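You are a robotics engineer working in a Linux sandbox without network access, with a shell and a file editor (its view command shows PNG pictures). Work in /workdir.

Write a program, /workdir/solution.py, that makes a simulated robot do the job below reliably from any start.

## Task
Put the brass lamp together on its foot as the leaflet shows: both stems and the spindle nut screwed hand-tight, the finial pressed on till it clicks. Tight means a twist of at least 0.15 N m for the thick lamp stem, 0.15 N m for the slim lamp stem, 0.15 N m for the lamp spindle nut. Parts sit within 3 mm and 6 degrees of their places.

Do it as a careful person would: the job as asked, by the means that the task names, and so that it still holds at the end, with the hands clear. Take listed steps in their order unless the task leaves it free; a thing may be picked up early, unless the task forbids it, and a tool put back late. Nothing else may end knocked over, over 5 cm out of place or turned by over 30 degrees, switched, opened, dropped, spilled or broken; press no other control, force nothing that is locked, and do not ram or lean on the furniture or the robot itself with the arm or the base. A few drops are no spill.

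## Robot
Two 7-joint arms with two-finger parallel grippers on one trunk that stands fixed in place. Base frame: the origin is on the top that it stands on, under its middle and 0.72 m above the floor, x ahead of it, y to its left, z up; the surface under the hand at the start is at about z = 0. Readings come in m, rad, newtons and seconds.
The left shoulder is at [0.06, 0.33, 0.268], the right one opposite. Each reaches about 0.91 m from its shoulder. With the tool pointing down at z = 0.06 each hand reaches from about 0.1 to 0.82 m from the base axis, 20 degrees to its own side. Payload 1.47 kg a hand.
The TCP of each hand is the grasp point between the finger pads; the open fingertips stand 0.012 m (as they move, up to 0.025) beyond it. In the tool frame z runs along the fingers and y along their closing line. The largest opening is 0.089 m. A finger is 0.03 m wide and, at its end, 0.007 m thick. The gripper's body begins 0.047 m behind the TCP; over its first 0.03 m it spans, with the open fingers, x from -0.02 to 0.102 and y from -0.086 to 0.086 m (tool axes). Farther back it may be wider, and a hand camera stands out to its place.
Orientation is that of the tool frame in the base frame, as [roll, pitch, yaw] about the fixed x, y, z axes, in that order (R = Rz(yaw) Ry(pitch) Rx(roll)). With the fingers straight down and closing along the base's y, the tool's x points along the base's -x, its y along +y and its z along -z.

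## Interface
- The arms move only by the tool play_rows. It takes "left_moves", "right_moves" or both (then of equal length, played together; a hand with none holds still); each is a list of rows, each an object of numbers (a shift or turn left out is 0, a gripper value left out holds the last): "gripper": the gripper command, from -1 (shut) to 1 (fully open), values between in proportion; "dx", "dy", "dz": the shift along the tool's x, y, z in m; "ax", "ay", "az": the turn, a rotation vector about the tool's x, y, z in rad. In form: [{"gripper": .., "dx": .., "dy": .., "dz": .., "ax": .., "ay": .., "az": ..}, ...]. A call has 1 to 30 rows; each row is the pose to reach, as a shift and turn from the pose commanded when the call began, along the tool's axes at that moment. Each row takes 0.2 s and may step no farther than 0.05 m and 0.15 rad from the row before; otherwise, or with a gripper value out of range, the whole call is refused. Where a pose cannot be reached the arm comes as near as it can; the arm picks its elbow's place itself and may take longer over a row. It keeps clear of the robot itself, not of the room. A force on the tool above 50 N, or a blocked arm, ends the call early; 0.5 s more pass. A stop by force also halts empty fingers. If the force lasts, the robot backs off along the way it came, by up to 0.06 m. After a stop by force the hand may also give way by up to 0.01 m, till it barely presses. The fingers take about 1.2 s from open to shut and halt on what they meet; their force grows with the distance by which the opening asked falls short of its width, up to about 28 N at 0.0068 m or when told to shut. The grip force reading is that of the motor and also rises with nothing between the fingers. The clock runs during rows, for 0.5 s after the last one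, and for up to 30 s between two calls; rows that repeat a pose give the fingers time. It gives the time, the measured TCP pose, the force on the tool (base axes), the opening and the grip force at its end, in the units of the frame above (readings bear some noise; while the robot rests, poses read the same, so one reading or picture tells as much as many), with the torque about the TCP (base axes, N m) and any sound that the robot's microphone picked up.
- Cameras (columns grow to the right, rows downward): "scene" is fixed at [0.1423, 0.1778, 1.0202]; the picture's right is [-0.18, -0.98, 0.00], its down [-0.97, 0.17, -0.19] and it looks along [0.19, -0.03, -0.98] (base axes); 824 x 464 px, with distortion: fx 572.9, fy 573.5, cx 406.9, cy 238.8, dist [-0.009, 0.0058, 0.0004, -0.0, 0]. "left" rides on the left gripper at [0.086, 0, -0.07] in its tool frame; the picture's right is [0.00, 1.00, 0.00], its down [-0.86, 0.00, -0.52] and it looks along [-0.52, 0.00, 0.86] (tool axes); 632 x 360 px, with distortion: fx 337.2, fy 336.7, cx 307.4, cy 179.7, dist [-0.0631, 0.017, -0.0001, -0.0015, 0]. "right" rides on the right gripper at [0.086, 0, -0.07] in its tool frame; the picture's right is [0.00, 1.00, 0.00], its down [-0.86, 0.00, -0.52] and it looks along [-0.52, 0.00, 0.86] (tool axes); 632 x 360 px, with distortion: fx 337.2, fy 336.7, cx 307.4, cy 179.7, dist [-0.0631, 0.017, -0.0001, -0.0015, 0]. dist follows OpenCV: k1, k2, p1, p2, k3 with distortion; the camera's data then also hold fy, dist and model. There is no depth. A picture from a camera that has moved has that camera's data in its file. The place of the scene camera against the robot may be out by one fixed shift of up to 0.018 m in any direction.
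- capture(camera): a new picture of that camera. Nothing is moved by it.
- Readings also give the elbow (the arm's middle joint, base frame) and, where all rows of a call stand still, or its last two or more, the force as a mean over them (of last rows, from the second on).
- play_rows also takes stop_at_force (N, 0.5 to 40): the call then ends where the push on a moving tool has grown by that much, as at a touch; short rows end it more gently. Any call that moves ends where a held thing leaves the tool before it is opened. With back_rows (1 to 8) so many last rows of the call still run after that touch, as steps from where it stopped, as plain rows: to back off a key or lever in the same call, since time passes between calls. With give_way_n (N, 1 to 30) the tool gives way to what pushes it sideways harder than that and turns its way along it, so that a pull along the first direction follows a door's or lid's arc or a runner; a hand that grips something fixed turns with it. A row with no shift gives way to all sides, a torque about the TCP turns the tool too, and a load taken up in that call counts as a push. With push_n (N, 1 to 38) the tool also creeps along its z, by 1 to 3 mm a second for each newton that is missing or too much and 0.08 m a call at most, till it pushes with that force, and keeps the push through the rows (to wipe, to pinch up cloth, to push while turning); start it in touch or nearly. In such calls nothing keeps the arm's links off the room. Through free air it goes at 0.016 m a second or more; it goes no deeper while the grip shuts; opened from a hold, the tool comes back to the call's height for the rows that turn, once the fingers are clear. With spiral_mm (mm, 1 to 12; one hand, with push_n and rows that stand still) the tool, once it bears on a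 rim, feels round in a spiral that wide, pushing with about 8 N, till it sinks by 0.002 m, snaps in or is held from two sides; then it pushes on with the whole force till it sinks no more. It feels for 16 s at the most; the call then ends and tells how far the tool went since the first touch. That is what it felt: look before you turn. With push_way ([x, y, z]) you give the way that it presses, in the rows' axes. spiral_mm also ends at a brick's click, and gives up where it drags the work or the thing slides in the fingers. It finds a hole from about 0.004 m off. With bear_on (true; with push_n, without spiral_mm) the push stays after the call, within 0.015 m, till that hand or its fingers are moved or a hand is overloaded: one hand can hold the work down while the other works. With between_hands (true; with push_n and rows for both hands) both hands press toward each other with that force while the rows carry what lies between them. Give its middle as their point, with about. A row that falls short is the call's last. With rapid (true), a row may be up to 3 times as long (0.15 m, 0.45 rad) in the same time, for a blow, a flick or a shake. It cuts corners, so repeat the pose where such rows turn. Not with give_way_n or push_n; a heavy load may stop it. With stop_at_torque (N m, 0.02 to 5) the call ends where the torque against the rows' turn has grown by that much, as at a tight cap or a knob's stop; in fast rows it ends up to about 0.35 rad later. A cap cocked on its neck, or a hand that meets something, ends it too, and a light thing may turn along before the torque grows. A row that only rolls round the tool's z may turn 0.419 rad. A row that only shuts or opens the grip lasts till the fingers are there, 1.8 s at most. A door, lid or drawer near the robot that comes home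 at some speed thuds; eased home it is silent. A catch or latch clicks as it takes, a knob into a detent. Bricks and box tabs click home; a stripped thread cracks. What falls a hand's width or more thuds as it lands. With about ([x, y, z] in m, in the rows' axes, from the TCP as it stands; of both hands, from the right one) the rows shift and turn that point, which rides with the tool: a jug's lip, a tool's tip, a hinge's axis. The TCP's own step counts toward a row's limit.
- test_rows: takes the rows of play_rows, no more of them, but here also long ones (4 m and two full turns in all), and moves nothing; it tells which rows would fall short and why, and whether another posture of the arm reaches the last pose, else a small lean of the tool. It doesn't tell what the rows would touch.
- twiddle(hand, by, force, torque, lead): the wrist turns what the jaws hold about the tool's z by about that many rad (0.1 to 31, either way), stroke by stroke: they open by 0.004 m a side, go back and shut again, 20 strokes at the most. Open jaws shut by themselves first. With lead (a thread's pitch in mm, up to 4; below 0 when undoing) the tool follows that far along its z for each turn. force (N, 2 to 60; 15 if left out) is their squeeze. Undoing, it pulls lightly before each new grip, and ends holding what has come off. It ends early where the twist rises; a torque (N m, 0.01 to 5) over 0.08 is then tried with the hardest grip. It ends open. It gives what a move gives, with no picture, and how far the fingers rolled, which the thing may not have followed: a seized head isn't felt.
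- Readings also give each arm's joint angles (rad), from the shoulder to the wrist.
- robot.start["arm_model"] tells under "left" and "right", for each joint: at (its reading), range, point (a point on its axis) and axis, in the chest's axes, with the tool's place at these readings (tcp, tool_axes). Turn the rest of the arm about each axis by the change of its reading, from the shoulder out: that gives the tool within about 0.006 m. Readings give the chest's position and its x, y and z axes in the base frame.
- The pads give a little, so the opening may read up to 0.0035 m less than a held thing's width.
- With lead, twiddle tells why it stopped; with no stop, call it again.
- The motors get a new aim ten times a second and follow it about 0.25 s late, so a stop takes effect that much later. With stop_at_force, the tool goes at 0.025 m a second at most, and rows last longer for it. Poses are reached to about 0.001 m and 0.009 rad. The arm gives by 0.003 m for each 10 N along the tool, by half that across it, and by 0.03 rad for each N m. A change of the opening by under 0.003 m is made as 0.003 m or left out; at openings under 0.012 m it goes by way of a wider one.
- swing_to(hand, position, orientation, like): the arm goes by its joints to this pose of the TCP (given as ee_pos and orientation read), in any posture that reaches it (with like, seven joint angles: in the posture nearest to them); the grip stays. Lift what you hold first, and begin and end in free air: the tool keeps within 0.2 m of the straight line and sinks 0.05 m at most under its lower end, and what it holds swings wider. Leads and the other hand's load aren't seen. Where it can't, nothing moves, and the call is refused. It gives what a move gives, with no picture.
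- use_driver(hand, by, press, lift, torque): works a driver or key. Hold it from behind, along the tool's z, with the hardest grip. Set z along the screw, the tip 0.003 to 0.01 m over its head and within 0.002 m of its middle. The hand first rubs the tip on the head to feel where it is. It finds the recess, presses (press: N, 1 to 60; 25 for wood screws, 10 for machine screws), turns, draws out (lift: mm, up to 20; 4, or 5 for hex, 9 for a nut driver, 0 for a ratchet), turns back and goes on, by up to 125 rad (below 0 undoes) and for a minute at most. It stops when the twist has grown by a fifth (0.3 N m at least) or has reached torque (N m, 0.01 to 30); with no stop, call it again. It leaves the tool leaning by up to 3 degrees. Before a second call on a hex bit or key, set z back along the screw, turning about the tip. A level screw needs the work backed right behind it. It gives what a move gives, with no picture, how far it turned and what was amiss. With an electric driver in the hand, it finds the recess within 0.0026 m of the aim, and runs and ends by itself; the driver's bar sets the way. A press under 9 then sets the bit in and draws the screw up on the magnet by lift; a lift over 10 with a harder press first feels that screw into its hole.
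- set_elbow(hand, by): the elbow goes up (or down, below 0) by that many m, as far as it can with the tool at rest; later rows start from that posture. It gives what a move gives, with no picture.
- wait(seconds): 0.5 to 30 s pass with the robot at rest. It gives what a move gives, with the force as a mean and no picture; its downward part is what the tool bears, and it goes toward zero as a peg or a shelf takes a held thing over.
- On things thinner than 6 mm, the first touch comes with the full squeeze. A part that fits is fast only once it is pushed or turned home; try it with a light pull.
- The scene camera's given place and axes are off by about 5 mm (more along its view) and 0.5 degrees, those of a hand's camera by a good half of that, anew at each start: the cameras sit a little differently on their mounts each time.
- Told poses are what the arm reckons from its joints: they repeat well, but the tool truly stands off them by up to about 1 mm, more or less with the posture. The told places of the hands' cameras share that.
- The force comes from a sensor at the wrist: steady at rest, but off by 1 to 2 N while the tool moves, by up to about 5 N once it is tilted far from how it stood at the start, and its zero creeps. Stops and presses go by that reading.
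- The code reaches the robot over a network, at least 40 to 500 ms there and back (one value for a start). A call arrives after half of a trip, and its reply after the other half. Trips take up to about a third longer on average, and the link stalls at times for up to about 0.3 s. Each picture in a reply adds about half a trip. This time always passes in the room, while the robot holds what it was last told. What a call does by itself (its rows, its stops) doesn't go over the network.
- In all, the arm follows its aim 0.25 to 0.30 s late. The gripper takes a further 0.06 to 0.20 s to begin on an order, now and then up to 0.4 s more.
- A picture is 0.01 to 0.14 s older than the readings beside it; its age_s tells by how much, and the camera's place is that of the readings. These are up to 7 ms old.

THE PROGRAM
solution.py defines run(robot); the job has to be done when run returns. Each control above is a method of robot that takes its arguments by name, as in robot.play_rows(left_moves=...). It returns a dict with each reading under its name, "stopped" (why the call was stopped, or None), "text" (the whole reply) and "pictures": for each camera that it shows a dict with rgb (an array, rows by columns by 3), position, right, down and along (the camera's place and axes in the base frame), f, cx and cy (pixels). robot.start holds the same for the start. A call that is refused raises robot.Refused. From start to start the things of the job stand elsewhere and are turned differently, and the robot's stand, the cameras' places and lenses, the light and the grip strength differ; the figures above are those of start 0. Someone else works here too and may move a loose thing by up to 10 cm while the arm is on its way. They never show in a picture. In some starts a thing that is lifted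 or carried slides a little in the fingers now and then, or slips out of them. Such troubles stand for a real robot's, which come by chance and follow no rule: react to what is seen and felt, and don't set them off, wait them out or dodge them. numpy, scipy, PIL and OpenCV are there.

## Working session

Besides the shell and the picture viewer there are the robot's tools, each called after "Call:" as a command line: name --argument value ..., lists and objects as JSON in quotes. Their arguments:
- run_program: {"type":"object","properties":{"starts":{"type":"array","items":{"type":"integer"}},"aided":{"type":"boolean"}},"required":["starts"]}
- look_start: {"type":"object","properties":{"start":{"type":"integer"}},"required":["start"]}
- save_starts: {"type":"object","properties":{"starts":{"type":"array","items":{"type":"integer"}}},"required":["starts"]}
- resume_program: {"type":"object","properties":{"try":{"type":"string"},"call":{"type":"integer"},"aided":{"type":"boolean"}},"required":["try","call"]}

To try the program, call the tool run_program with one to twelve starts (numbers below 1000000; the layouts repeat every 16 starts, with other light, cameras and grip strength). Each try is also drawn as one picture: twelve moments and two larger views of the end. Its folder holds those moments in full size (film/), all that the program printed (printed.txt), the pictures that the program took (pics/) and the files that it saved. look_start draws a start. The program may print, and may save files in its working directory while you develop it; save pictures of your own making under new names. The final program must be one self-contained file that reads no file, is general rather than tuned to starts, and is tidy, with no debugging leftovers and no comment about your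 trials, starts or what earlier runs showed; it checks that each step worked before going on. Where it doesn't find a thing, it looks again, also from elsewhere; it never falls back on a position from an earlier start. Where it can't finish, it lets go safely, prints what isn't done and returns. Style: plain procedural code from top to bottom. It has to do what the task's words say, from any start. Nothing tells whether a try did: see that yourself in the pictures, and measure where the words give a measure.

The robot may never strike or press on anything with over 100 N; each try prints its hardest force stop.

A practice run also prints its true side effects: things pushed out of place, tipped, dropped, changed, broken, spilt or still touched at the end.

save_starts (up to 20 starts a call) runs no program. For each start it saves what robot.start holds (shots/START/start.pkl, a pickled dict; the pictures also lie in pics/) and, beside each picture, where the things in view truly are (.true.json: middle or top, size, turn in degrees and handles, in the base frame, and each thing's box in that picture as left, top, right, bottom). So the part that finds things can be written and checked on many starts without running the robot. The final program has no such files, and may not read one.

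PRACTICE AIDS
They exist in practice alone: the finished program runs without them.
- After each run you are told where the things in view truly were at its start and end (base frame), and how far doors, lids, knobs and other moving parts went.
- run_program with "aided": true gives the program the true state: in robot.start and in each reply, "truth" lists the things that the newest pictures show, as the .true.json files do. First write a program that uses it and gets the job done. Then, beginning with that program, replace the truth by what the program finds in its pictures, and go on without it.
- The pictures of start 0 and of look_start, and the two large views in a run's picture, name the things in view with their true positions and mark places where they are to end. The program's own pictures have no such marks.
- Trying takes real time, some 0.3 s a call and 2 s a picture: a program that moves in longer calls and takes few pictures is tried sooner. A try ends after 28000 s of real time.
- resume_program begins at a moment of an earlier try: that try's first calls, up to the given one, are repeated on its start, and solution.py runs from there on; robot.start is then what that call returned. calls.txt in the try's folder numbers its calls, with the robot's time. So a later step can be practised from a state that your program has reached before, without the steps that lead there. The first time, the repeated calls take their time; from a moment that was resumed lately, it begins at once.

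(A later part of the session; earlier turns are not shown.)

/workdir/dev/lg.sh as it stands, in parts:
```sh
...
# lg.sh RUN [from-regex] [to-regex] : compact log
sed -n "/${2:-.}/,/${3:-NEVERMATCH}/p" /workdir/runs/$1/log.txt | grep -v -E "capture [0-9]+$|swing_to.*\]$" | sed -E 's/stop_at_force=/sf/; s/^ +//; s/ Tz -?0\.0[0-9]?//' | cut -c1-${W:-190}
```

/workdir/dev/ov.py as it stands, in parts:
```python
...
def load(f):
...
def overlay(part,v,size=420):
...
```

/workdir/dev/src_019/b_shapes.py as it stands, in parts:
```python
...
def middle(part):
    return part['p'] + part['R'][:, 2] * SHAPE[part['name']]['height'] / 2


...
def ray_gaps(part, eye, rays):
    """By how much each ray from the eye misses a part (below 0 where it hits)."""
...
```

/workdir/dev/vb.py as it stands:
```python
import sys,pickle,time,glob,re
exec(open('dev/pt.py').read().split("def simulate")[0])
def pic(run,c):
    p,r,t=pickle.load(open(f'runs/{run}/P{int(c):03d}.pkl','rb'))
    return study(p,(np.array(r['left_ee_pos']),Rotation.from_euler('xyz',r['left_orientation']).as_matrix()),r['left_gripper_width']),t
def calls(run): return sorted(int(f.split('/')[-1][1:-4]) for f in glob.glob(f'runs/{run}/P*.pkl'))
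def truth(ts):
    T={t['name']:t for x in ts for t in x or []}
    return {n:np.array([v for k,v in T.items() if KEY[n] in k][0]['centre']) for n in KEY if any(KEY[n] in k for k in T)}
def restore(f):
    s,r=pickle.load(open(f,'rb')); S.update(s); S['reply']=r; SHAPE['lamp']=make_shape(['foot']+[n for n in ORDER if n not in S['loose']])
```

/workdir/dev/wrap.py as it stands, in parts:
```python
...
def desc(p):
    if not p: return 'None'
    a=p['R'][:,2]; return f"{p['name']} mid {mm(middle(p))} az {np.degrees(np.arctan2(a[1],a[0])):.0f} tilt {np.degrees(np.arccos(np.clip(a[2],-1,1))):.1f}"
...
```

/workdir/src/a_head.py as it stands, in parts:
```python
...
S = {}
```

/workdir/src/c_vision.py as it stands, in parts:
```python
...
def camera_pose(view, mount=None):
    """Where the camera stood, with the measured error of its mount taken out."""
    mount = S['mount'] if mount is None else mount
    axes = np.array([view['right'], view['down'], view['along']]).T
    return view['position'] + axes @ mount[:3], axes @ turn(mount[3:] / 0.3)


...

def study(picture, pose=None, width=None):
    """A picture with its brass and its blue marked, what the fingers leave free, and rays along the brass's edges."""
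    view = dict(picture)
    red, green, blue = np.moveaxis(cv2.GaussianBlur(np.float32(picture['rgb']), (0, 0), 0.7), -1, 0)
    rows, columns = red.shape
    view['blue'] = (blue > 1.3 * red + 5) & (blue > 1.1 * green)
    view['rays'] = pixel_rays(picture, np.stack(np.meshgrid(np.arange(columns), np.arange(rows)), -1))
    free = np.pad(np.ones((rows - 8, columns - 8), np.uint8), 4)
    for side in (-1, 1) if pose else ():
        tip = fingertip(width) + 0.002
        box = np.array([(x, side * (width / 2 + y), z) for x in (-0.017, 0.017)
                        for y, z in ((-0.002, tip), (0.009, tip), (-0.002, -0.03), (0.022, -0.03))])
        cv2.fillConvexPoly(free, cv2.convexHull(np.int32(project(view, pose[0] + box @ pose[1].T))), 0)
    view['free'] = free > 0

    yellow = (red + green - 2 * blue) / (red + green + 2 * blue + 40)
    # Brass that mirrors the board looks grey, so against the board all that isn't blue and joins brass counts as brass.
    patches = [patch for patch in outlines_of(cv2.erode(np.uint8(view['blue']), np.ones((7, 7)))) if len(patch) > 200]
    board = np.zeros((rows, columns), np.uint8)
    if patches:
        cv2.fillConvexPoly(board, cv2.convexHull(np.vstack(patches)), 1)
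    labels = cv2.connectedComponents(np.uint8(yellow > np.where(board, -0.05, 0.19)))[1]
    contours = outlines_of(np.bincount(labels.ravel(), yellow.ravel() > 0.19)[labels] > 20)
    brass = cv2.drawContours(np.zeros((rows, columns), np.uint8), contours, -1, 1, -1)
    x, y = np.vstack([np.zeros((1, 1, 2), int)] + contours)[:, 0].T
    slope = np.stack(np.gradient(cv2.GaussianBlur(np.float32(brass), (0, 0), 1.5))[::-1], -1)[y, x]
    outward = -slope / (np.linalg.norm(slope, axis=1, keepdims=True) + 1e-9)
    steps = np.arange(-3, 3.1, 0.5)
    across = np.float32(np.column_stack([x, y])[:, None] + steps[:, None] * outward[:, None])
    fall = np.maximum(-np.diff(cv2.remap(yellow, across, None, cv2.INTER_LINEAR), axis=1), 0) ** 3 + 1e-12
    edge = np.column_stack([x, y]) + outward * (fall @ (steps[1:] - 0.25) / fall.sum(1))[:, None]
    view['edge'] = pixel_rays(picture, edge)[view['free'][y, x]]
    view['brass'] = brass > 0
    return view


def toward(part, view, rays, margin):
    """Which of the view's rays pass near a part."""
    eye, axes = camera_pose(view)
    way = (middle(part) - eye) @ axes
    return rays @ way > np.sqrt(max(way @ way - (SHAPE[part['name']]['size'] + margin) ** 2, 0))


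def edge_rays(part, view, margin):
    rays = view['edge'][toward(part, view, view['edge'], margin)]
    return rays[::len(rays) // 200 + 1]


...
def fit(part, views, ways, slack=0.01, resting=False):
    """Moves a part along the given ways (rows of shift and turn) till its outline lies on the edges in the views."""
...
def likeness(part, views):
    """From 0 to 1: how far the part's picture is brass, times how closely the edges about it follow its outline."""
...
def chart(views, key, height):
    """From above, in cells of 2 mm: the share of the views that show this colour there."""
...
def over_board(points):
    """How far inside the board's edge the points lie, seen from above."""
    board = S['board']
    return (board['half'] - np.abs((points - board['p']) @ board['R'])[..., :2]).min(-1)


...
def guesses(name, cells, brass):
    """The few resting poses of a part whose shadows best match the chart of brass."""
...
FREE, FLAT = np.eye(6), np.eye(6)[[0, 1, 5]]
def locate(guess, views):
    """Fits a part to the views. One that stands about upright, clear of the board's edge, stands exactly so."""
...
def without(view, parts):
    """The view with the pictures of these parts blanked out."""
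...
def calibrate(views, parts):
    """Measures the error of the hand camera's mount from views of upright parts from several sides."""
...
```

```bash
cd /workdir; for s in 113 115 116 117 119; do echo == $s; grep -E "> survey|< survey|^      [a-z ]+ mid|capture" runs/020_start$s/log.txt | sed -E 's/^ +//; s/ capture [0-9]+/,/' | awk '/,$/{printf "%s",$0; next}{print}' | cut -c1-150 | head -32; done
```

```text
== 113
4,7,10,13,16,19,22,25,> survey
28,31,34,37,40,43,46,49,< survey 
lamp mid [300.6 175.8 33.5] az 0 tilt 0.0 truth [302.0 175.0 34.0] tilt 0
dish mid [426.2 320.0 16.0] az 0 tilt 0.0 truth [427.0 320.0 16.0] tilt 0
bowl mid [476.5 88.3 18.0] az 0 tilt 0.0 truth [474.0 88.0 18.0] tilt 0
collar mid [306.0 336.0 14.0] az 0 tilt 0.0 truth [307.0 335.0 14.0] tilt 0
nut mid [235.8 41.7 20.3] az -119 tilt 87.9 truth [237.0 41.0 22.0] tilt 90
slim stem mid [151.5 112.5 12.0] az -96 tilt 88.7 truth [153.0 111.0 13.0] tilt 90
thick stem mid [210.4 279.9 24.4] az 46 tilt 91.2 truth [212.0 280.0 25.0] tilt 90
finial mid [521.3 187.6 12.1] az -118 tilt 97.2 truth [521.0 187.0 14.0] tilt 90
53,56,59,62,> survey
65,68,71,75,< survey 
lamp mid [300.7 176.0 33.5] az 0 tilt 0.0 truth [302.0 175.0 34.0] tilt 0
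dish mid [426.2 320.0 16.0] az 0 tilt 0.0 truth [427.0 320.0 16.0] tilt 0
thick stem mid [210.4 279.9 24.4] az 46 tilt 91.2 truth [212.0 280.0 25.0] tilt 90
collar mid [306.0 336.0 14.0] az 0 tilt 0.0 truth [307.0 335.0 14.0] tilt 0
bowl mid [476.5 88.3 18.0] az 0 tilt 0.0 truth [474.0 88.0 18.0] tilt 0
nut mid [235.8 41.7 20.3] az -119 tilt 87.9 truth [237.0 41.0 22.0] tilt 90
slim stem mid [152.3 112.0 12.3] az -95 tilt 89.1 truth [153.0 111.0 13.0] tilt 90
79,82,85,88,> survey
91,94,< survey 
lamp mid [300.3 176.0 33.5] az 0 tilt 0.0 truth [302.0 175.0 34.0] tilt 0
dish mid [426.2 320.0 16.0] az 0 tilt 0.0 truth [427.0 320.0 16.0] tilt 0
thick stem mid [210.4 279.9 24.4] az 46 tilt 91.2 truth [212.0 280.0 25.0] tilt 90
collar mid [306.0 336.0 14.0] az 0 tilt 0.0 truth [307.0 335.0 14.0] tilt 0
slim stem mid [152.3 112.0 12.3] az -95 tilt 89.1 truth [153.0 111.0 13.0] tilt 90
bowl mid [476.5 88.3 18.0] az 0 tilt 0.0 truth [474.0 88.0 18.0] tilt 0
nut mid [235.8 41.7 20.3] az -119 tilt 87.9 truth [237.0 41.0 22.0] tilt 90
finial mid [521.1 187.9 12.1] az -118 tilt 93.8 truth [521.0 187.0 14.0] tilt 90
98,101,104,107,> survey
110,113,< survey 
lamp mid [300.8 175.7 33.5] az 0 tilt 0.0 truth [302.0 175.0 34.0] tilt 0
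== 115
4,7,10,13,16,19,22,25,28,31,34,37,> survey
40,43,46,49,52,55,58,61,64,67,< survey 
lamp mid [301.0 224.2 33.5] az 0 tilt 0.0 truth [302.0 225.0 34.0] tilt 0
bowl mid [468.1 55.0 18.0] az 0 tilt 0.0 truth [469.0 51.0 18.0] tilt 0
collar mid [293.4 357.3 14.0] az 0 tilt 0.0 truth [294.0 358.0 14.0] tilt 0
slim stem mid [206.2 90.0 21.1] az -24 tilt 88.2 truth [208.0 91.0 22.0] tilt 90
nut mid [171.7 234.2 21.8] az -112 tilt 88.0 truth [172.0 235.0 22.0] tilt 90
thick stem mid [197.3 323.2 32.4] az 164 tilt 146.4 truth [342.0 68.0 25.0] tilt 90
finial mid [452.7 277.1 21.3] az -15 tilt 91.5 truth [452.0 278.0 23.0] tilt 90
71,74,77,80,> survey
83,86,89,92,< survey 
lamp mid [301.2 224.2 33.5] az 0 tilt 0.0 truth [302.0 225.0 34.0] tilt 0
collar mid [293.4 357.3 14.0] az 0 tilt 0.0 truth [294.0 358.0 14.0] tilt 0
slim stem mid [206.2 90.0 21.1] az -24 tilt 88.2 truth [208.0 91.0 22.0] tilt 90
bowl mid [468.1 55.0 18.0] az 0 tilt 0.0 truth [469.0 51.0 18.0] tilt 0
nut mid [171.7 234.2 21.8] az -112 tilt 88.0 truth [172.0 235.0 22.0] tilt 90
finial mid [452.7 277.1 21.3] az -15 tilt 91.5 truth [452.0 278.0 23.0] tilt 90
dish mid [483.9 376.0 16.0] az 0 tilt 0.0 truth [484.0 377.0 16.0] tilt 0
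bead mid [188.9 319.0 19.0] az 0 tilt 0.0 truth [189.0 320.0 19.0] tilt 0
thick stem mid [341.9 67.2 23.9] az -143 tilt 92.4 truth [342.0 68.0 25.0] tilt 90
96,105,115,123,134,143,160,168,178,187,198,207,218,226,237,246,298,307,318,323,326,329,332,> survey
335,338,< survey 
lamp mid [302.4 224.3 102.8] az 0 tilt 0.0 truth [303.0 225.0 34.0] tilt 0
finial mid [451.2 274.0 21.1] az -17 tilt 94.9 truth [451.0 274.0 22.0] tilt 90
342,345,348,351,> survey
< survey 
lamp mid [302.0 224.3 102.8] az 0 tilt 0.0 truth [303.0 225.0 34.0] tilt 0
finial mid [451.2 274.0 21.1] az -17 tilt 94.9 truth [451.0 274.0 22.0] tilt 90
355,358,361,364,> survey
< survey 
lamp mid [302.7 224.1 102.7] az 0 tilt 0.0 truth [303.0 225.0 34.0] tilt 0
finial mid [451.2 274.0 21.1] az -17 tilt 94.9 truth [451.0 274.0 22.0] tilt 90
== 116
4,7,10,13,16,19,22,25,> survey
28,31,34,40,43,46,49,52,56,60,< survey 
lamp mid [303.3 225.3 33.5] az 0 tilt 0.0 truth [302.0 225.0 34.0] tilt 0
dish mid [428.7 369.4 16.0] az 0 tilt 0.0 truth [426.0 370.0 16.0] tilt 0
bowl mid [456.1 47.1 18.0] az 0 tilt 0.0 truth [458.0 46.0 18.0] tilt 0
collar mid [329.4 370.8 14.0] az 0 tilt 0.0 truth [328.0 370.0 14.0] tilt 0
thick stem mid [289.3 126.1 24.7] az -28 tilt 89.8 truth [288.0 127.0 25.0] tilt 90
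nut mid [157.7 40.4 11.0] az -99 tilt 91.4 truth [156.0 40.0 12.0] tilt 90
slim stem mid [183.3 262.6 22.2] az -127 tilt 92.6 truth [181.0 263.0 22.0] tilt 90
bead mid [211.6 399.3 19.0] az 0 tilt 0.0 truth [210.0 399.0 19.0] tilt 0
64,67,70,73,> survey
76,80,< survey 
lamp mid [303.3 225.3 33.5] az 0 tilt 0.0 truth [302.0 225.0 34.0] tilt 0
dish mid [428.7 369.4 16.0] az 0 tilt 0.0 truth [426.0 370.0 16.0] tilt 0
thick stem mid [289.3 126.1 24.7] az -28 tilt 89.8 truth [288.0 127.0 25.0] tilt 90
bead mid [211.6 399.3 19.0] az 0 tilt 0.0 truth [210.0 399.0 19.0] tilt 0
collar mid [329.4 370.8 14.0] az 0 tilt 0.0 truth [328.0 370.0 14.0] tilt 0
slim stem mid [183.3 262.6 22.2] az -127 tilt 92.6 truth [181.0 263.0 22.0] tilt 90
bowl mid [456.1 47.1 18.0] az 0 tilt 0.0 truth [458.0 46.0 18.0] tilt 0
nut mid [157.7 40.4 11.0] az -99 tilt 91.4 truth [156.0 40.0 12.0] tilt 90
84,87,90,93,> survey
96,100,< survey 
lamp mid [303.0 225.5 33.5] az 0 tilt 0.0 truth [302.0 225.0 34.0] tilt 0
dish mid [428.7 369.4 16.0] az 0 tilt 0.0 truth [426.0 370.0 16.0] tilt 0
thick stem mid [289.3 126.1 24.7] az -28 tilt 89.8 truth [288.0 127.0 25.0] tilt 90
bead mid [211.6 399.3 19.0] az 0 tilt 0.0 truth [210.0 399.0 19.0] tilt 0
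collar mid [329.4 370.8 14.0] az 0 tilt 0.0 truth [328.0 370.0 14.0] tilt 0
slim stem mid [183.3 262.6 22.2] az -127 tilt 92.6 truth [181.0 263.0 22.0] tilt 90
bowl mid [456.1 47.1 18.0] az 0 tilt 0.0 truth [458.0 46.0 18.0] tilt 0
nut mid [157.7 40.4 11.0] az -99 tilt 91.4 truth [156.0 40.0 12.0] tilt 90
104,107,110,113,> survey
116,119,< survey 
== 117
4,7,10,13,16,19,22,25,28,31,34,37,> survey
40,43,46,49,52,55,58,61,< survey 
lamp mid [300.5 225.2 33.5] az 0 tilt 0.0 truth [302.0 225.0 34.0] tilt 0
dish mid [449.0 360.6 16.0] az 0 tilt 0.0 truth [450.0 362.0 16.0] tilt 0
bowl mid [501.2 133.9 17.1] az -104 tilt 0.1 truth [502.0 128.0 18.0] tilt 0
collar mid [326.7 357.6 14.0] az 0 tilt 0.0 truth [328.0 357.0 14.0] tilt 0
nut mid [171.2 179.5 19.5] az 139 tilt 94.5 truth [174.0 180.0 21.0] tilt 93
bead mid [189.1 406.6 19.0] az 0 tilt 0.0 truth [190.0 406.0 19.0] tilt 0
finial mid [414.2 257.5 21.3] az 127 tilt 90.3 truth [416.0 257.0 22.0] tilt 90
65,68,71,74,> survey
77,81,< survey 
lamp mid [300.7 225.1 33.5] az 0 tilt 0.0 truth [302.0 225.0 34.0] tilt 0
dish mid [449.0 360.6 16.0] az 0 tilt 0.0 truth [450.0 362.0 16.0] tilt 0
bead mid [189.1 406.6 19.0] az 0 tilt 0.0 truth [190.0 406.0 19.0] tilt 0
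collar mid [326.7 357.6 14.0] az 0 tilt 0.0 truth [328.0 357.0 14.0] tilt 0
bowl mid [501.2 133.9 17.1] az -104 tilt 0.1 truth [502.0 128.0 18.0] tilt 0
nut mid [171.2 179.5 19.5] az 139 tilt 94.5 truth [174.0 180.0 21.0] tilt 93
finial mid [414.2 257.5 21.3] az 127 tilt 90.3 truth [416.0 257.0 22.0] tilt 90
thick stem mid [443.3 6.8 20.5] az 113 tilt 81.2 truth [444.0 8.0 22.0] tilt 80
85,88,91,94,> survey
< survey 
lamp mid [300.8 225.0 33.5] az 0 tilt 0.0 truth [302.0 225.0 34.0] tilt 0
dish mid [449.0 360.6 16.0] az 0 tilt 0.0 truth [450.0 362.0 16.0] tilt 0
thick stem mid [443.3 6.8 20.5] az 113 tilt 81.2 truth [444.0 8.0 22.0] tilt 80
bead mid [189.1 406.6 19.0] az 0 tilt 0.0 truth [190.0 406.0 19.0] tilt 0
collar mid [326.7 357.6 14.0] az 0 tilt 0.0 truth [328.0 357.0 14.0] tilt 0
bowl mid [501.2 133.9 17.1] az -104 tilt 0.1 truth [502.0 128.0 18.0] tilt 0
nut mid [171.2 179.5 19.5] az 139 tilt 94.5 truth [174.0 180.0 21.0] tilt 93
finial mid [414.2 257.5 21.3] az 127 tilt 90.3 truth [416.0 257.0 22.0] tilt 90
98,101,104,107,> survey
< survey 
lamp mid [300.4 225.2 33.5] az 0 tilt 0.0 truth [302.0 225.0 34.0] tilt 0
== 119
4,7,10,13,16,19,22,25,> survey
28,31,34,37,40,43,46,49,< survey 
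lamp mid [302.2 325.4 33.5] az 0 tilt 0.0 truth [302.0 325.0 34.0] tilt 0
dish mid [375.5 459.6 16.0] az 0 tilt 0.0 truth [374.0 459.0 16.0] tilt 0
bowl mid [477.4 170.9 18.0] az 0 tilt 0.0 truth [481.0 171.0 18.0] tilt 0
collar mid [259.7 488.9 14.0] az 0 tilt 0.0 truth [259.0 488.0 14.0] tilt 0
nut mid [212.1 148.1 21.2] az -11 tilt 89.3 truth [212.0 148.0 22.0] tilt 90
slim stem mid [138.6 151.0 12.5] az 125 tilt 90.5 truth [138.0 151.0 13.0] tilt 90
finial mid [414.1 352.4 21.5] az -120 tilt 90.7 truth [413.0 352.0 23.0] tilt 90
thick stem mid [325.7 173.4 24.3] az 126 tilt 91.5 truth [325.0 173.0 25.0] tilt 90
53,56,59,62,> survey
65,68,< survey 
lamp mid [302.1 325.5 33.5] az 0 tilt 0.0 truth [302.0 325.0 34.0] tilt 0
dish mid [375.5 459.6 16.0] az 0 tilt 0.0 truth [374.0 459.0 16.0] tilt 0
thick stem mid [325.7 173.4 24.3] az 126 tilt 91.5 truth [325.0 173.0 25.0] tilt 90
collar mid [259.7 488.9 14.0] az 0 tilt 0.0 truth [259.0 488.0 14.0] tilt 0
slim stem mid [138.6 151.0 12.5] az 125 tilt 90.5 truth [138.0 151.0 13.0] tilt 90
bowl mid [477.4 170.9 18.0] az 0 tilt 0.0 truth [481.0 171.0 18.0] tilt 0
nut mid [212.1 148.1 21.2] az -11 tilt 89.3 truth [212.0 148.0 22.0] tilt 90
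finial mid [414.1 352.4 21.5] az -120 tilt 90.7 truth [413.0 352.0 23.0] tilt 90
bead mid [165.6 423.3 16.7] az -175 tilt 41.1 truth [164.0 422.0 16.0] tilt 37
72,84,87,90,93,> survey
96,99,102,105,108,111,< survey 
lamp mid [302.1 325.4 33.5] az 0 tilt 0.0 truth [302.0 325.0 34.0] tilt 0
bead mid [165.6 423.3 16.7] az -175 tilt 41.1 truth [164.0 422.0 16.0] tilt 36
collar mid [259.7 488.9 14.0] az 0 tilt 0.0 truth [259.0 488.0 14.0] tilt 0
slim stem mid [138.6 151.0 12.5] az 125 tilt 90.5 truth [138.0 151.0 13.0] tilt 90
bowl mid [477.4 170.9 18.0] az 0 tilt 0.0 truth [481.0 171.0 18.0] tilt 0
dish mid [375.2 460.7 16.0] az 0 tilt 0.0 truth [373.0 460.0 16.0] tilt 0
nut mid [212.4 150.9 20.4] az -11 tilt 90.6 truth [212.0 150.0 22.0] tilt 90
finial mid [410.7 354.4 21.3] az -121 tilt 90.5 truth [410.0 354.0 22.0] tilt 90
thick stem mid [322.4 171.1 24.4] az 126 tilt 91.0 truth [322.0 170.0 25.0] tilt 90
```

```bash
cd /workdir; cat > dev/v2.py <<'X'
exec(open('dev/vb.py').read())
exec("def overlay"+open('dev/ov.py').read().split("def overlay")[1].split("if __name__")[0])
out=[]
for run,snap,cs,name in [('020_start113',25,[4,7,10,13],'bead'),('020_start115',37,[4,7,10,13],'dish'),('020_start116',25,[4,7,10,13],'finial'),('020_start117',37,[4,7,10,13],'slim stem'),('020_start115',332,[323,326,329,332],'nut')]:
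    restore(f'runs/{run}/S{snap:03d}_survey.pkl'); V,T=zip(*[pic(run,c) for c in cs]); T=truth(T); V=[without(v,[S['parts']['lamp']]) for v in V]
    cells, brass = chart(V, 'brass', 0.02); brass[np.linalg.norm((cells - T[name])[..., :2], axis=-1) > 0.06] = 0
    f=[locate(x,V) for x in guesses(name,cells,brass)]
    print(run,name,T[name],[(desc(x),round(float(likeness(x,V)),2),[round(float(likeness(x,[v])),2) for v in V]) for x in f])
    b=max(f,key=lambda x:likeness(x,V)) if f else {'name':name,'p':T[name],'R':np.eye(3)}
    out.append(np.hstack([overlay(b,v,260) for v in V]))
cv2.imwrite('pics/ov.png',np.vstack(out))
X
python3 dev/v2.py
```

```text
020_start113 bead [0.174 0.341 0.019] [('[173 341  19] az 0 tilt 0', 0.86, [0.84, 0.0, 0.0, 0.85]), ('[176 342  26] az 23 tilt 44', 0.75, [0.46, 0.0, 0.0, 0.93]), ('[176 342  26] az 23 tilt 44', 0.75, [0.46, 0.0, 0.0, 0.93]), ('[175 342  24] az -21 tilt 31', 0.75, [0.5, 0.0, 0.0, 0.9]), ('[175 342  24] az -21 tilt 31', 0.75, [0.5, 0.0, 0.0, 0.9])]
020_start115 dish [0.484 0.377 0.016] [('[483 377  16] az 0 tilt 0', 0.57, [0.53, 0.53, 0.63, 0.56])]
020_start116 finial [0.538 0.274 0.01 ] [('[531 271  22] az 0 tilt 0', 0.47, [0.51, 0.42, 0.48, 0.41]), ('[539 275  12] az 23 tilt 101', 0.61, [0.69, 0.49, 0.63, 0.58]), ('[523 266  13] az -147 tilt 89', 0.51, [0.51, 0.43, 0.54, 0.51]), ('[587 251  22] az 0 tilt 0', 0.19, [0.2, 0.17, 0.11, 0.25]), ('[521 272  14] az 177 tilt 85', 0.48, [0.39, 0.42, 0.6, 0.43]), ('[537 265  16] az -37 tilt 78', 0.41, [0.39, 0.4, 0.43, 0.36]), ('[584 246  21] az -116 tilt 59', 0.28, [0.21, 0.24, 0.43, 0.25]), ('[592 258  18] az 38 tilt 70', 0.2, [0.16, 0.21, 0.17, 0.21])]
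020_start117 slim stem [0.137 0.237 0.013] [('[136 237  13] az -46 tilt 90', 0.75, [0.27, 0.52, 0.74, 0.74]), ('[126 247  12] az 133 tilt 90', 0.66, [0.28, 0.41, 0.72, 0.57]), ('[125 246  28] az 0 tilt 0', 0.2, [0.0, 0.0, 0.28, 0.12]), ('[168 188  31] az 122 tilt 22', 0.21, [0.08, 0.27, 0.27, 0.11])]
020_start115 nut [0.192 0.226 0.022] [('[192 225  21] az -113 tilt 91', 0.84, [0.84, 0.81, 0.82, 0.78]), ('[196 235  21] az 70 tilt 91', 0.69, [0.64, 0.77, 0.66, 0.58]), ('[197 234  21] az 56 tilt 90', 0.64, [0.61, 0.73, 0.59, 0.52]), ('[193 225  21] az -101 tilt 89', 0.64, [0.63, 0.66, 0.62, 0.58]), ('[195 233  29] az 0 tilt 0', 0.42, [0.37, 0.27, 0.28, 0.7]), ('[192 234  21] az 160 tilt 90', 0.23, [0.22, 0.27, 0.19, 0.2])]
```

View /workdir/pics/ov.png

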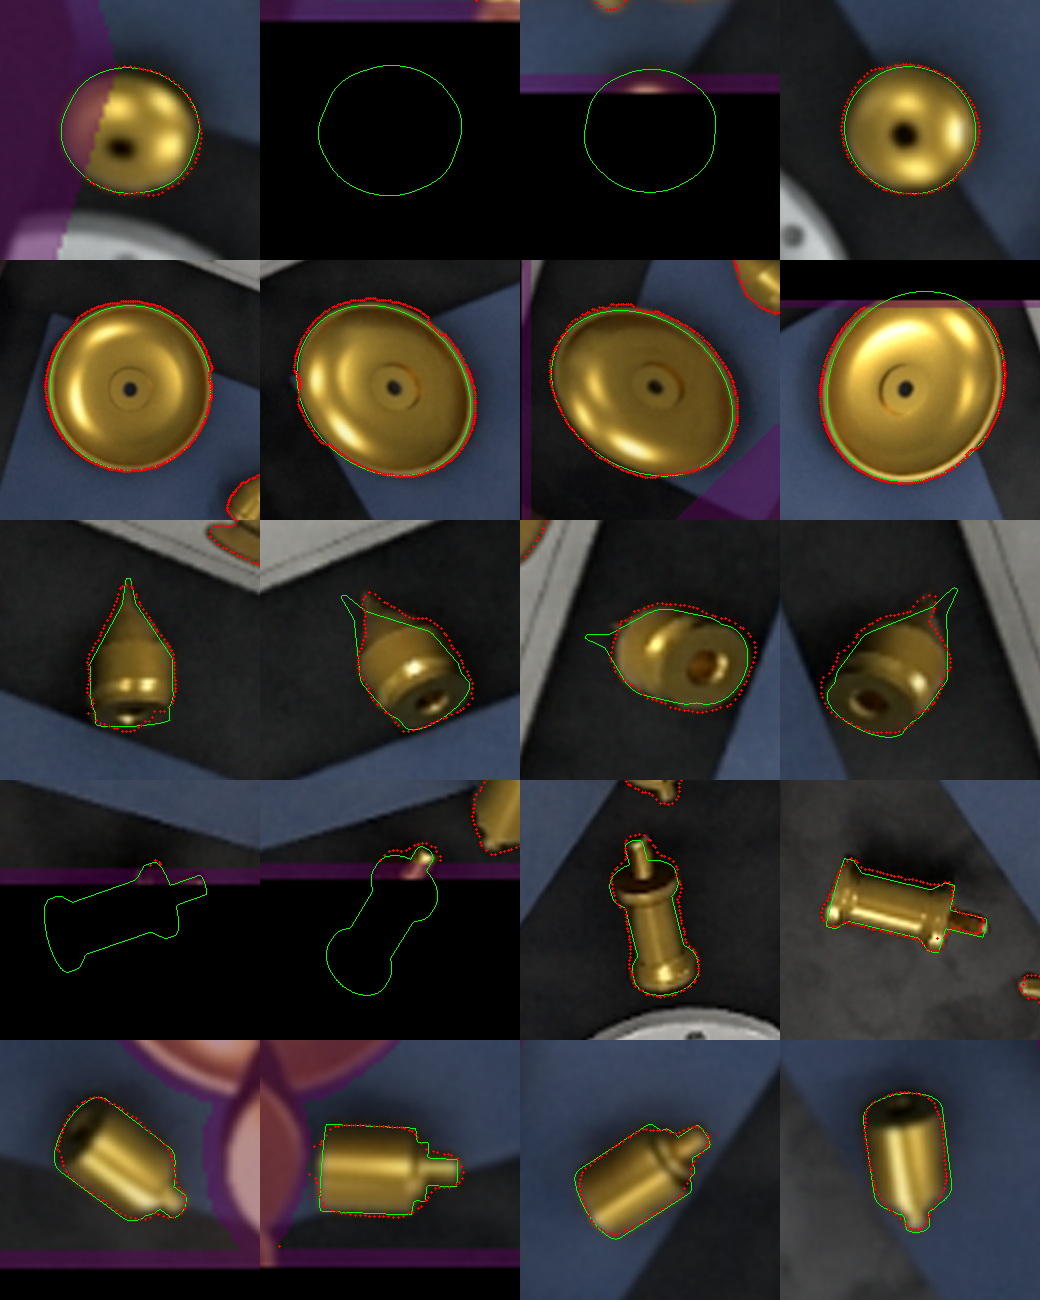

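```bash
cd /workdir; cat > dev/v3.py <<'X'
exec(open('dev/vb.py').read())
import inspect
src=open('src/c_vision.py').read(); st=src[src.index('def study'):src.index('def toward')]
K=float(sys.argv[1])
st=st.replace("fall = np.maximum(-np.diff(cv2.remap(yellow, across, None, cv2.INTER_LINEAR), axis=1), 0) ** 3 + 1e-12",
 "light = cv2.remap(red + green + 2 * blue + 40, across, None, cv2.INTER_LINEAR, borderMode=cv2.BORDER_REPLICATE) / 255; fall = (np.maximum(-np.diff(cv2.remap(yellow, across, None, cv2.INTER_LINEAR), axis=1), 0) * (light[:, 1:] * light[:, :-1]) ** (K / 2)) ** 3 + 1e-12")
exec(st)
tot=[]
for s in [113,114,115,116,117,118,119,120,124,127]:
    run=f'020_start{s}'; f=sorted(glob.glob(f'runs/{run}/S*_clear_lamps_reach.pkl'))[0]; restore(f); P=S['parts']
    cs=[c for c in calls(run) if c<=int(sorted(glob.glob(f'runs/{run}/S*_survey.pkl'))[0].split('/')[-1][1:4])][-8:]
    V,T=zip(*[pic(run,c) for c in cs]); V=list(V); T=truth(T); S['mount']=np.zeros(6)
    big=[P[n] for n in ('lamp','dish','bowl') if n in P and over_board(P[n]['p'])>0.02]
    calibrate(V,big); o=''; row=[]
    for n in ('lamp','dish','collar','bead','nut','slim stem'):
        if n not in P: continue
        x=locate(P[n],V[:4]); g=np.concatenate([ray_gaps(x,camera_pose(v)[0],edge_rays(x,v,0.004)@camera_pose(v)[1].T) for v in V[:4]]); g=g[np.abs(g)<0.003]
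        l=likeness(x,V[:4]); e=(middle(x)-T[n])[:2]*1e3; o+=f" {n[:3]} {l:.2f} {np.median(g)*1e3:+.1f}"; row.append((l,np.median(g)*1e3,np.linalg.norm(e)))
    cl=[likeness(fit(P['lamp'],V,FLAT[:2]),[v]) for v in V[4:]]
    print(s,np.round(S['mount']*1e3,1),o,f'close {min(cl):.2f}'); tot+=row
print(K,np.mean(np.abs(tot),0))
X
(python3 dev/v3.py 0 > /tmp/k0 & python3 dev/v3.py 2 > /tmp/k2; wait); python3 dev/v3.py 1 > /tmp/k1; cat /tmp/k0 /tmp/k1 /tmp/k2
```

```text
113 [ 0.4 -4.2 -2.8 -2.3  0.6 -0.1]  lam 0.89 +0.3 dis 0.67 +0.3 col 0.93 +0.1 nut 0.83 -0.5 sli 0.59 +1.1 close 0.71
114 [-0.3 -4.3  4.3 -1.6  0.1  0.2]  lam 0.90 +0.4 dis 0.84 +0.3 col 0.95 +0.1 bea 0.89 -0.5 nut 0.86 +0.4 sli 0.87 -0.1 close 0.58
115 [ 1.6 -4.7  4.9 -1.4 -1.5 -0.1]  lam 0.94 +0.1 col 0.88 -0.3 nut 0.83 -0.0 sli 0.80 -0.3 close 0.90
116 [ 0.1 -0.4 -4.2 -1.2  2.4 -1.2]  lam 0.92 +0.2 dis 0.69 +0.3 col 0.93 +0.1 bea 0.87 -0.4 nut 0.79 +0.5 sli 0.85 +0.1 close 0.81
117 [ 2.  -3.6  4.  -1.2 -0.4 -0.6]  lam 0.95 +0.1 dis 0.68 +0.1 col 0.88 -0.3 bea 0.86 -0.0 nut 0.90 +0.0 close 0.84
118 [-0.4 -4.6 -1.1 -1.5  1.8 -0.1]  lam 0.89 +0.2 dis 0.74 +0.6 col 0.89 +0.2 bea 0.88 -0.4 nut 0.83 +0.2 sli 0.89 -0.1 close 0.81
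119 [-1.7  3.7  3.8 -0.5  0.6 -1.1]  lam 0.93 +0.2 dis 0.72 +0.6 col 0.89 -0.1 nut 0.87 -0.2 sli 0.85 +0.4 close 0.78
120 [-1.1 -3.6  2.2 -1.5  0.3 -0.8]  lam 0.92 +0.2 dis 0.60 +0.9 col 0.91 -0.1 nut 0.80 -0.0 sli 0.87 -0.1 close 0.77
124 [-1.1 -1.5  0.5 -0.  -0.3  0.3]  lam 0.91 +0.3 dis 0.68 +0.5 col 0.88 -0.1 bea 0.89 -0.3 nut 0.92 -0.0 sli 0.67 +0.5 close 0.81
127 [-0.5  1.1  0.1  0.3 -1.1 -0.5]  lam 0.91 +0.3 dis 0.78 +0.2 col 0.93 -0.1 bea 0.88 -0.1 nut 0.87 -0.1 sli 0.87 -0.2 close 0.59
0.0 [0.84581127 0.26014437 1.38909679]
113 [ 0.5 -3.8 -3.8 -1.9  0.7  0. ]  lam 0.90 +0.3 dis 0.75 +0.2 col 0.94 -0.1 nut 0.85 -0.5 sli 0.74 +0.5 close 0.71
114 [-0.5 -4.1  3.1 -1.5  0.2  0.5]  lam 0.89 +0.4 dis 0.94 -0.1 col 0.95 -0.1 bea 0.90 -0.5 nut 0.89 -0.1 sli 0.89 -0.1 close 0.53
115 [ 1.4 -4.1  4.3 -1.  -1.2  0.1]  lam 0.96 +0.0 col 0.87 -0.4 nut 0.82 -0.3 sli 0.84 -0.4 close 0.88
116 [ 0.1  0.4 -5.3 -0.7  2.4 -1.2]  lam 0.91 +0.2 dis 0.81 +0.2 col 0.94 -0.1 bea 0.88 -0.4 nut 0.79 -0.0 sli 0.87 -0.2 close 0.80
117 [ 2.  -3.2  3.4 -0.9 -0.4 -0.6]  lam 0.95 +0.1 dis 0.75 -0.1 col 0.85 -0.3 bea 0.78 -0.4 nut 0.85 -0.3 close 0.84
118 [-0.  -4.3 -1.8 -1.4  1.4  0.1]  lam 0.91 +0.2 dis 0.89 +0.0 col 0.92 -0.1 bea 0.90 -0.4 nut 0.86 -0.1 sli 0.91 -0.2 close 0.81
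119 [-1.7  4.2  3.  -0.1  0.6 -1.1]  lam 0.93 +0.2 dis 0.87 +0.2 col 0.89 -0.3 nut 0.88 -0.4 sli 0.87 +0.2 close 0.75
120 [-1.1 -2.9  1.3 -1.   0.3 -0.6]  lam 0.94 +0.2 dis 0.73 +0.5 col 0.91 -0.2 nut 0.79 -0.2 sli 0.90 -0.2 close 0.81
124 [-0.9 -0.7 -0.4  0.5 -0.4  0.2]  lam 0.93 +0.3 dis 0.83 +0.2 col 0.89 -0.3 bea 0.89 -0.3 nut 0.90 -0.2 sli 0.73 +0.0 close 0.68
127 [-0.4  1.3 -0.9  0.4 -1.1 -0.4]  lam 0.89 +0.2 dis 0.92 +0.0 col 0.93 -0.3 bea 0.85 -0.5 nut 0.85 -0.3 sli 0.89 -0.2 close 0.66
1.0 [0.87237992 0.23294548 1.31354628]
113 [ 0.4 -3.4 -4.9 -1.6  0.7  0.2]  lam 0.89 +0.2 dis 0.84 +0.2 col 0.92 -0.4 nut 0.86 -0.5 sli 0.77 -0.4 close 0.66
114 [-0.2 -3.5  2.  -0.8 -0.   0.4]  lam 0.92 +0.1 dis 0.95 -0.2 col 0.90 -0.4 bea 0.88 -0.5 nut 0.76 -0.5 sli 0.87 -0.0 close 0.55
115 [ 1.2 -3.8  3.8 -0.6 -1.   0.2]  lam 0.97 +0.0 col 0.83 -0.5 nut 0.78 -0.4 sli 0.85 -0.4 close 0.83
116 [ 0.3  0.8 -6.  -0.3  2.2 -1.3]  lam 0.92 +0.0 dis 0.93 -0.1 col 0.88 -0.5 bea 0.88 -0.3 nut 0.67 -0.3 sli 0.84 -0.4 close 0.76
117 [ 1.9 -3.   2.7 -0.8 -0.2 -0.4]  lam 0.91 +0.1 dis 0.84 -0.4 col 0.81 -0.5 bea 0.68 -0.9 nut 0.74 -0.4 close 0.79
118 [ 0.  -4.4 -2.2 -1.3  1.3  0.1]  lam 0.92 -0.0 dis 0.91 -0.4 col 0.82 -0.5 bea 0.87 -0.3 nut 0.74 -0.2 sli 0.90 -0.2 close 0.88
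119 [-1.8  4.6  2.2  0.2  0.7 -0.7]  lam 0.93 +0.0 dis 0.93 -0.2 col 0.84 -0.6 nut 0.89 -0.4 sli 0.83 -0.3 close 0.73
120 [-1.  -2.6  0.3 -0.7  0.3 -0.2]  lam 0.93 +0.1 dis 0.87 -0.1 col 0.90 -0.4 nut 0.77 -0.5 sli 0.91 -0.2 close 0.75
124 [-0.6 -0.3 -1.   0.9 -0.7  0.2]  lam 0.93 +0.1 dis 0.92 -0.2 col 0.85 -0.5 bea 0.85 -0.4 nut 0.80 -0.5 sli 0.64 -0.4 close 0.66
127 [-0.5  1.3 -1.4  0.7 -1.1 -0.4]  lam 0.90 -0.0 dis 0.95 -0.3 col 0.83 -0.7 bea 0.74 -0.3 nut 0.74 -0.6 sli 0.86 -0.3 close 0.75
2.0 [0.85294667 0.31937404 1.35007693]
```

```bash
cd /workdir; for k in take sight_lamp held_as_seen check_lamp survey; do echo "$k: $(grep -h "like $k" runs/020_*/log.txt | awk '{print $3 substr($4,1,2)}' | sort -n | head -24 | tr '\n' ' ') n=$(grep -h "like $k" runs/020_*/log.txt | wc -l)"; done; grep -E "like take 0\.[0-5]" runs/020_*/log.txt | sed -E 's/ +/ /g' | cut -c1-170
```

```text
take: 0.00sl 0.01nu 0.30be 0.45nu 0.47be 0.48be 0.50nu 0.55be 0.57nu 0.58co 0.58sl 0.59fi 0.60be 0.60be 0.62be 0.62co 0.62th 0.62th 0.63be 0.63co 0.63th 0.64nu 0.64th 0.65be  n=139
sight_lamp: 0.61la 0.65la 0.66la 0.68la 0.68la 0.69la 0.69la 0.69la 0.69la 0.70la 0.71la 0.71la 0.71la 0.71la 0.72la 0.72la 0.72la 0.72la 0.73la 0.73la 0.73la 0.73la 0.74la 0.74la  n=55
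held_as_seen: 0.27sl 0.29be 0.30nu 0.31be 0.31th 0.33be 0.33fi 0.34be 0.35be 0.35be 0.36sl 0.37th 0.38be 0.38th 0.40th 0.41sl 0.41th 0.42fi 0.42sl 0.42th 0.42th 0.43bo 0.43nu 0.44th  n=123
check_lamp: 0.76la 0.76la 0.79la  n=3
survey: 0.00fi 0.11th 0.14th 0.14th 0.18fi 0.18th 0.19fi 0.21fi 0.40nu 0.42di 0.44di 0.44di 0.45fi 0.47nu 0.48fi 0.49nu 0.50fi 0.51be 0.52bo 0.52di 0.53fi 0.53fi 0.53fi 0.53nu  n=328
runs/020_start115/log.txt: like take 0.01 nut mid [168.7 233.3 21.8] az -114 tilt 88.0 truth [192.0 226.0 22.0] tilt 90
runs/020_start116/log.txt: like take 0.55 bead mid [211.7 398.8 19.0] az 0 tilt 0.0 truth [209.0 399.0 19.0] tilt 0
runs/020_start116/log.txt: like take 0.58 collar mid [328.3 370.6 14.0] az 0 tilt 0.0 truth [327.0 371.0 14.0] tilt 0
runs/020_start116/log.txt: like take 0.00 slim stem mid [183.3 262.6 22.2] az -127 tilt 92.6 truth [125.0 294.0 13.0] tilt 89
runs/020_start117/log.txt: like take 0.48 bead mid [188.6 407.1 19.0] az 0 tilt 0.0 truth [190.0 407.0 19.0] tilt 0
runs/020_start119/log.txt: like take 0.30 bead mid [159.1 423.7 16.7] az 178 tilt 41.1 truth [158.0 424.0 14.0] tilt 26
runs/020_start119/log.txt: like take 0.58 slim stem mid [139.0 151.7 12.5] az 124 tilt 90.5 truth [138.0 151.0 13.0] tilt 90
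runs/020_start119/log.txt: like take 0.50 nut mid [595.5 180.4 21.3] az -97 tilt 55.8 truth [411.0 488.0 211.0] tilt 0
runs/020_start120/log.txt: like take 0.47 bead mid [175.7 361.8 19.0] az 0 tilt 0.0 truth [175.0 363.0 19.0] tilt 0
runs/020_start120/log.txt: like take 0.45 nut mid [154.3 183.0 13.5] az -141 tilt 107.9 truth [154.0 186.0 14.0] tilt 115
runs/020_start120/log.txt: like take 0.57 nut mid [425.3 123.4 24.2] az -142 tilt 90.1 truth [428.0 127.0 22.0] tilt 90
runs/020_start120/log.txt: like take 0.59 finial mid [556.4 265.1 8.3] az 99 tilt 110.2 truth [555.0 268.0 10.0] tilt 115
```

```bash
cd /workdir; python3 - <<'X'
import re
s=open('src/c_vision.py').read()
s=s.replace("""    yellow = (red + green - 2 * blue) / (red + green + 2 * blue + 40)
""","""    light = red + green + 2 * blue + 40
    yellow = (red + green - 2 * blue) / light
""")
s=s.replace("""    fall = np.maximum(-np.diff(cv2.remap(yellow, across, None, cv2.INTER_LINEAR), axis=1), 0) ** 3 + 1e-12
""","""    yellow, light = (cv2.remap(image, across, None, cv2.INTER_LINEAR) for image in (yellow, light))
    fall = np.maximum(-np.diff(yellow, axis=1) * (light[:, 1:] + light[:, :-1]), 0) ** 3 + 1e-9
""")
open('src/c_vision.py','w').write(s)
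X
for s in 117 120 119 116; do grep -B1 -E "like take 0\.[3-5]" runs/020_start$s/log.txt | grep capture | awk -v s=$s '{print s, $1}'; done
cat > dev/ov2.py <<'X'
exec(open('dev/ov.py').read().split("if __name__")[0])
out=[]
for a in sys.argv[1:]:
    run,c=a.split(':')
    for f in sorted(glob.glob(f'runs/{run}/L{int(c):03d}_*.pkl')):
        part,views=load(f); v=views[0]
        im=overlay(part,v,320); cv2.putText(im,a[-7:]+f.split('_')[-1][:-4]+' %.2f'%likeness(part,[v]),(3,14),0,0.5,(255,255,255)); out.append(im)
while len(out)%4: out.append(out[0]*0)
cv2.imwrite('pics/ov.png',np.vstack([np.hstack(out[i:i+4]) for i in range(0,len(out),4)]))
X
RE=1 python3 dev/ov2.py $(for s in 117 120 119 116; do grep -B1 -E "like take 0\.[3-5]" runs/020_start$s/log.txt | grep capture | awk -v s=$s '{print "020_start" s ":" $1}'; done) | cut -c1-100
```

```text
117 208
120 233
120 357
120 399
120 459
119 197
119 282
119 479
116 198
116 235
runs/020_start117/L208_take.pkl [-0.1  0.1  0. ] [188.5 407.3  19. ]
runs/020_start120/L233_take.pkl [-0.1  0.   0. ] [175.6 361.8  19. ]
runs/020_start120/L357_take.pkl [0.3 0.4 0. ] [154.6 183.4  13.5]
runs/020_start120/L399_take.pkl [-0.  -0.1  0. ] [425.3 123.3  24.2]
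runs/020_start120/L459_take.pkl [0.1 0.3 0. ] [556.4 265.4   8.3]
runs/020_start119/L197_take.pkl [-0.2  0.2  0. ] [158.9 423.8  16.7]
runs/020_start119/L282_take.pkl [ 0.3 -0.5  0. ] [139.3 151.2  12.5]
runs/020_start119/L479_take.pkl [2.2 0.8 0. ] [593.1 182.4  21.3]
runs/020_start116/L198_take.pkl [-0.1 -0.1  0. ] [211.6 398.8  19. ]
runs/020_start116/L235_take.pkl [ 0.3 -0.1  0. ] [328.6 370.6  14. ]
```

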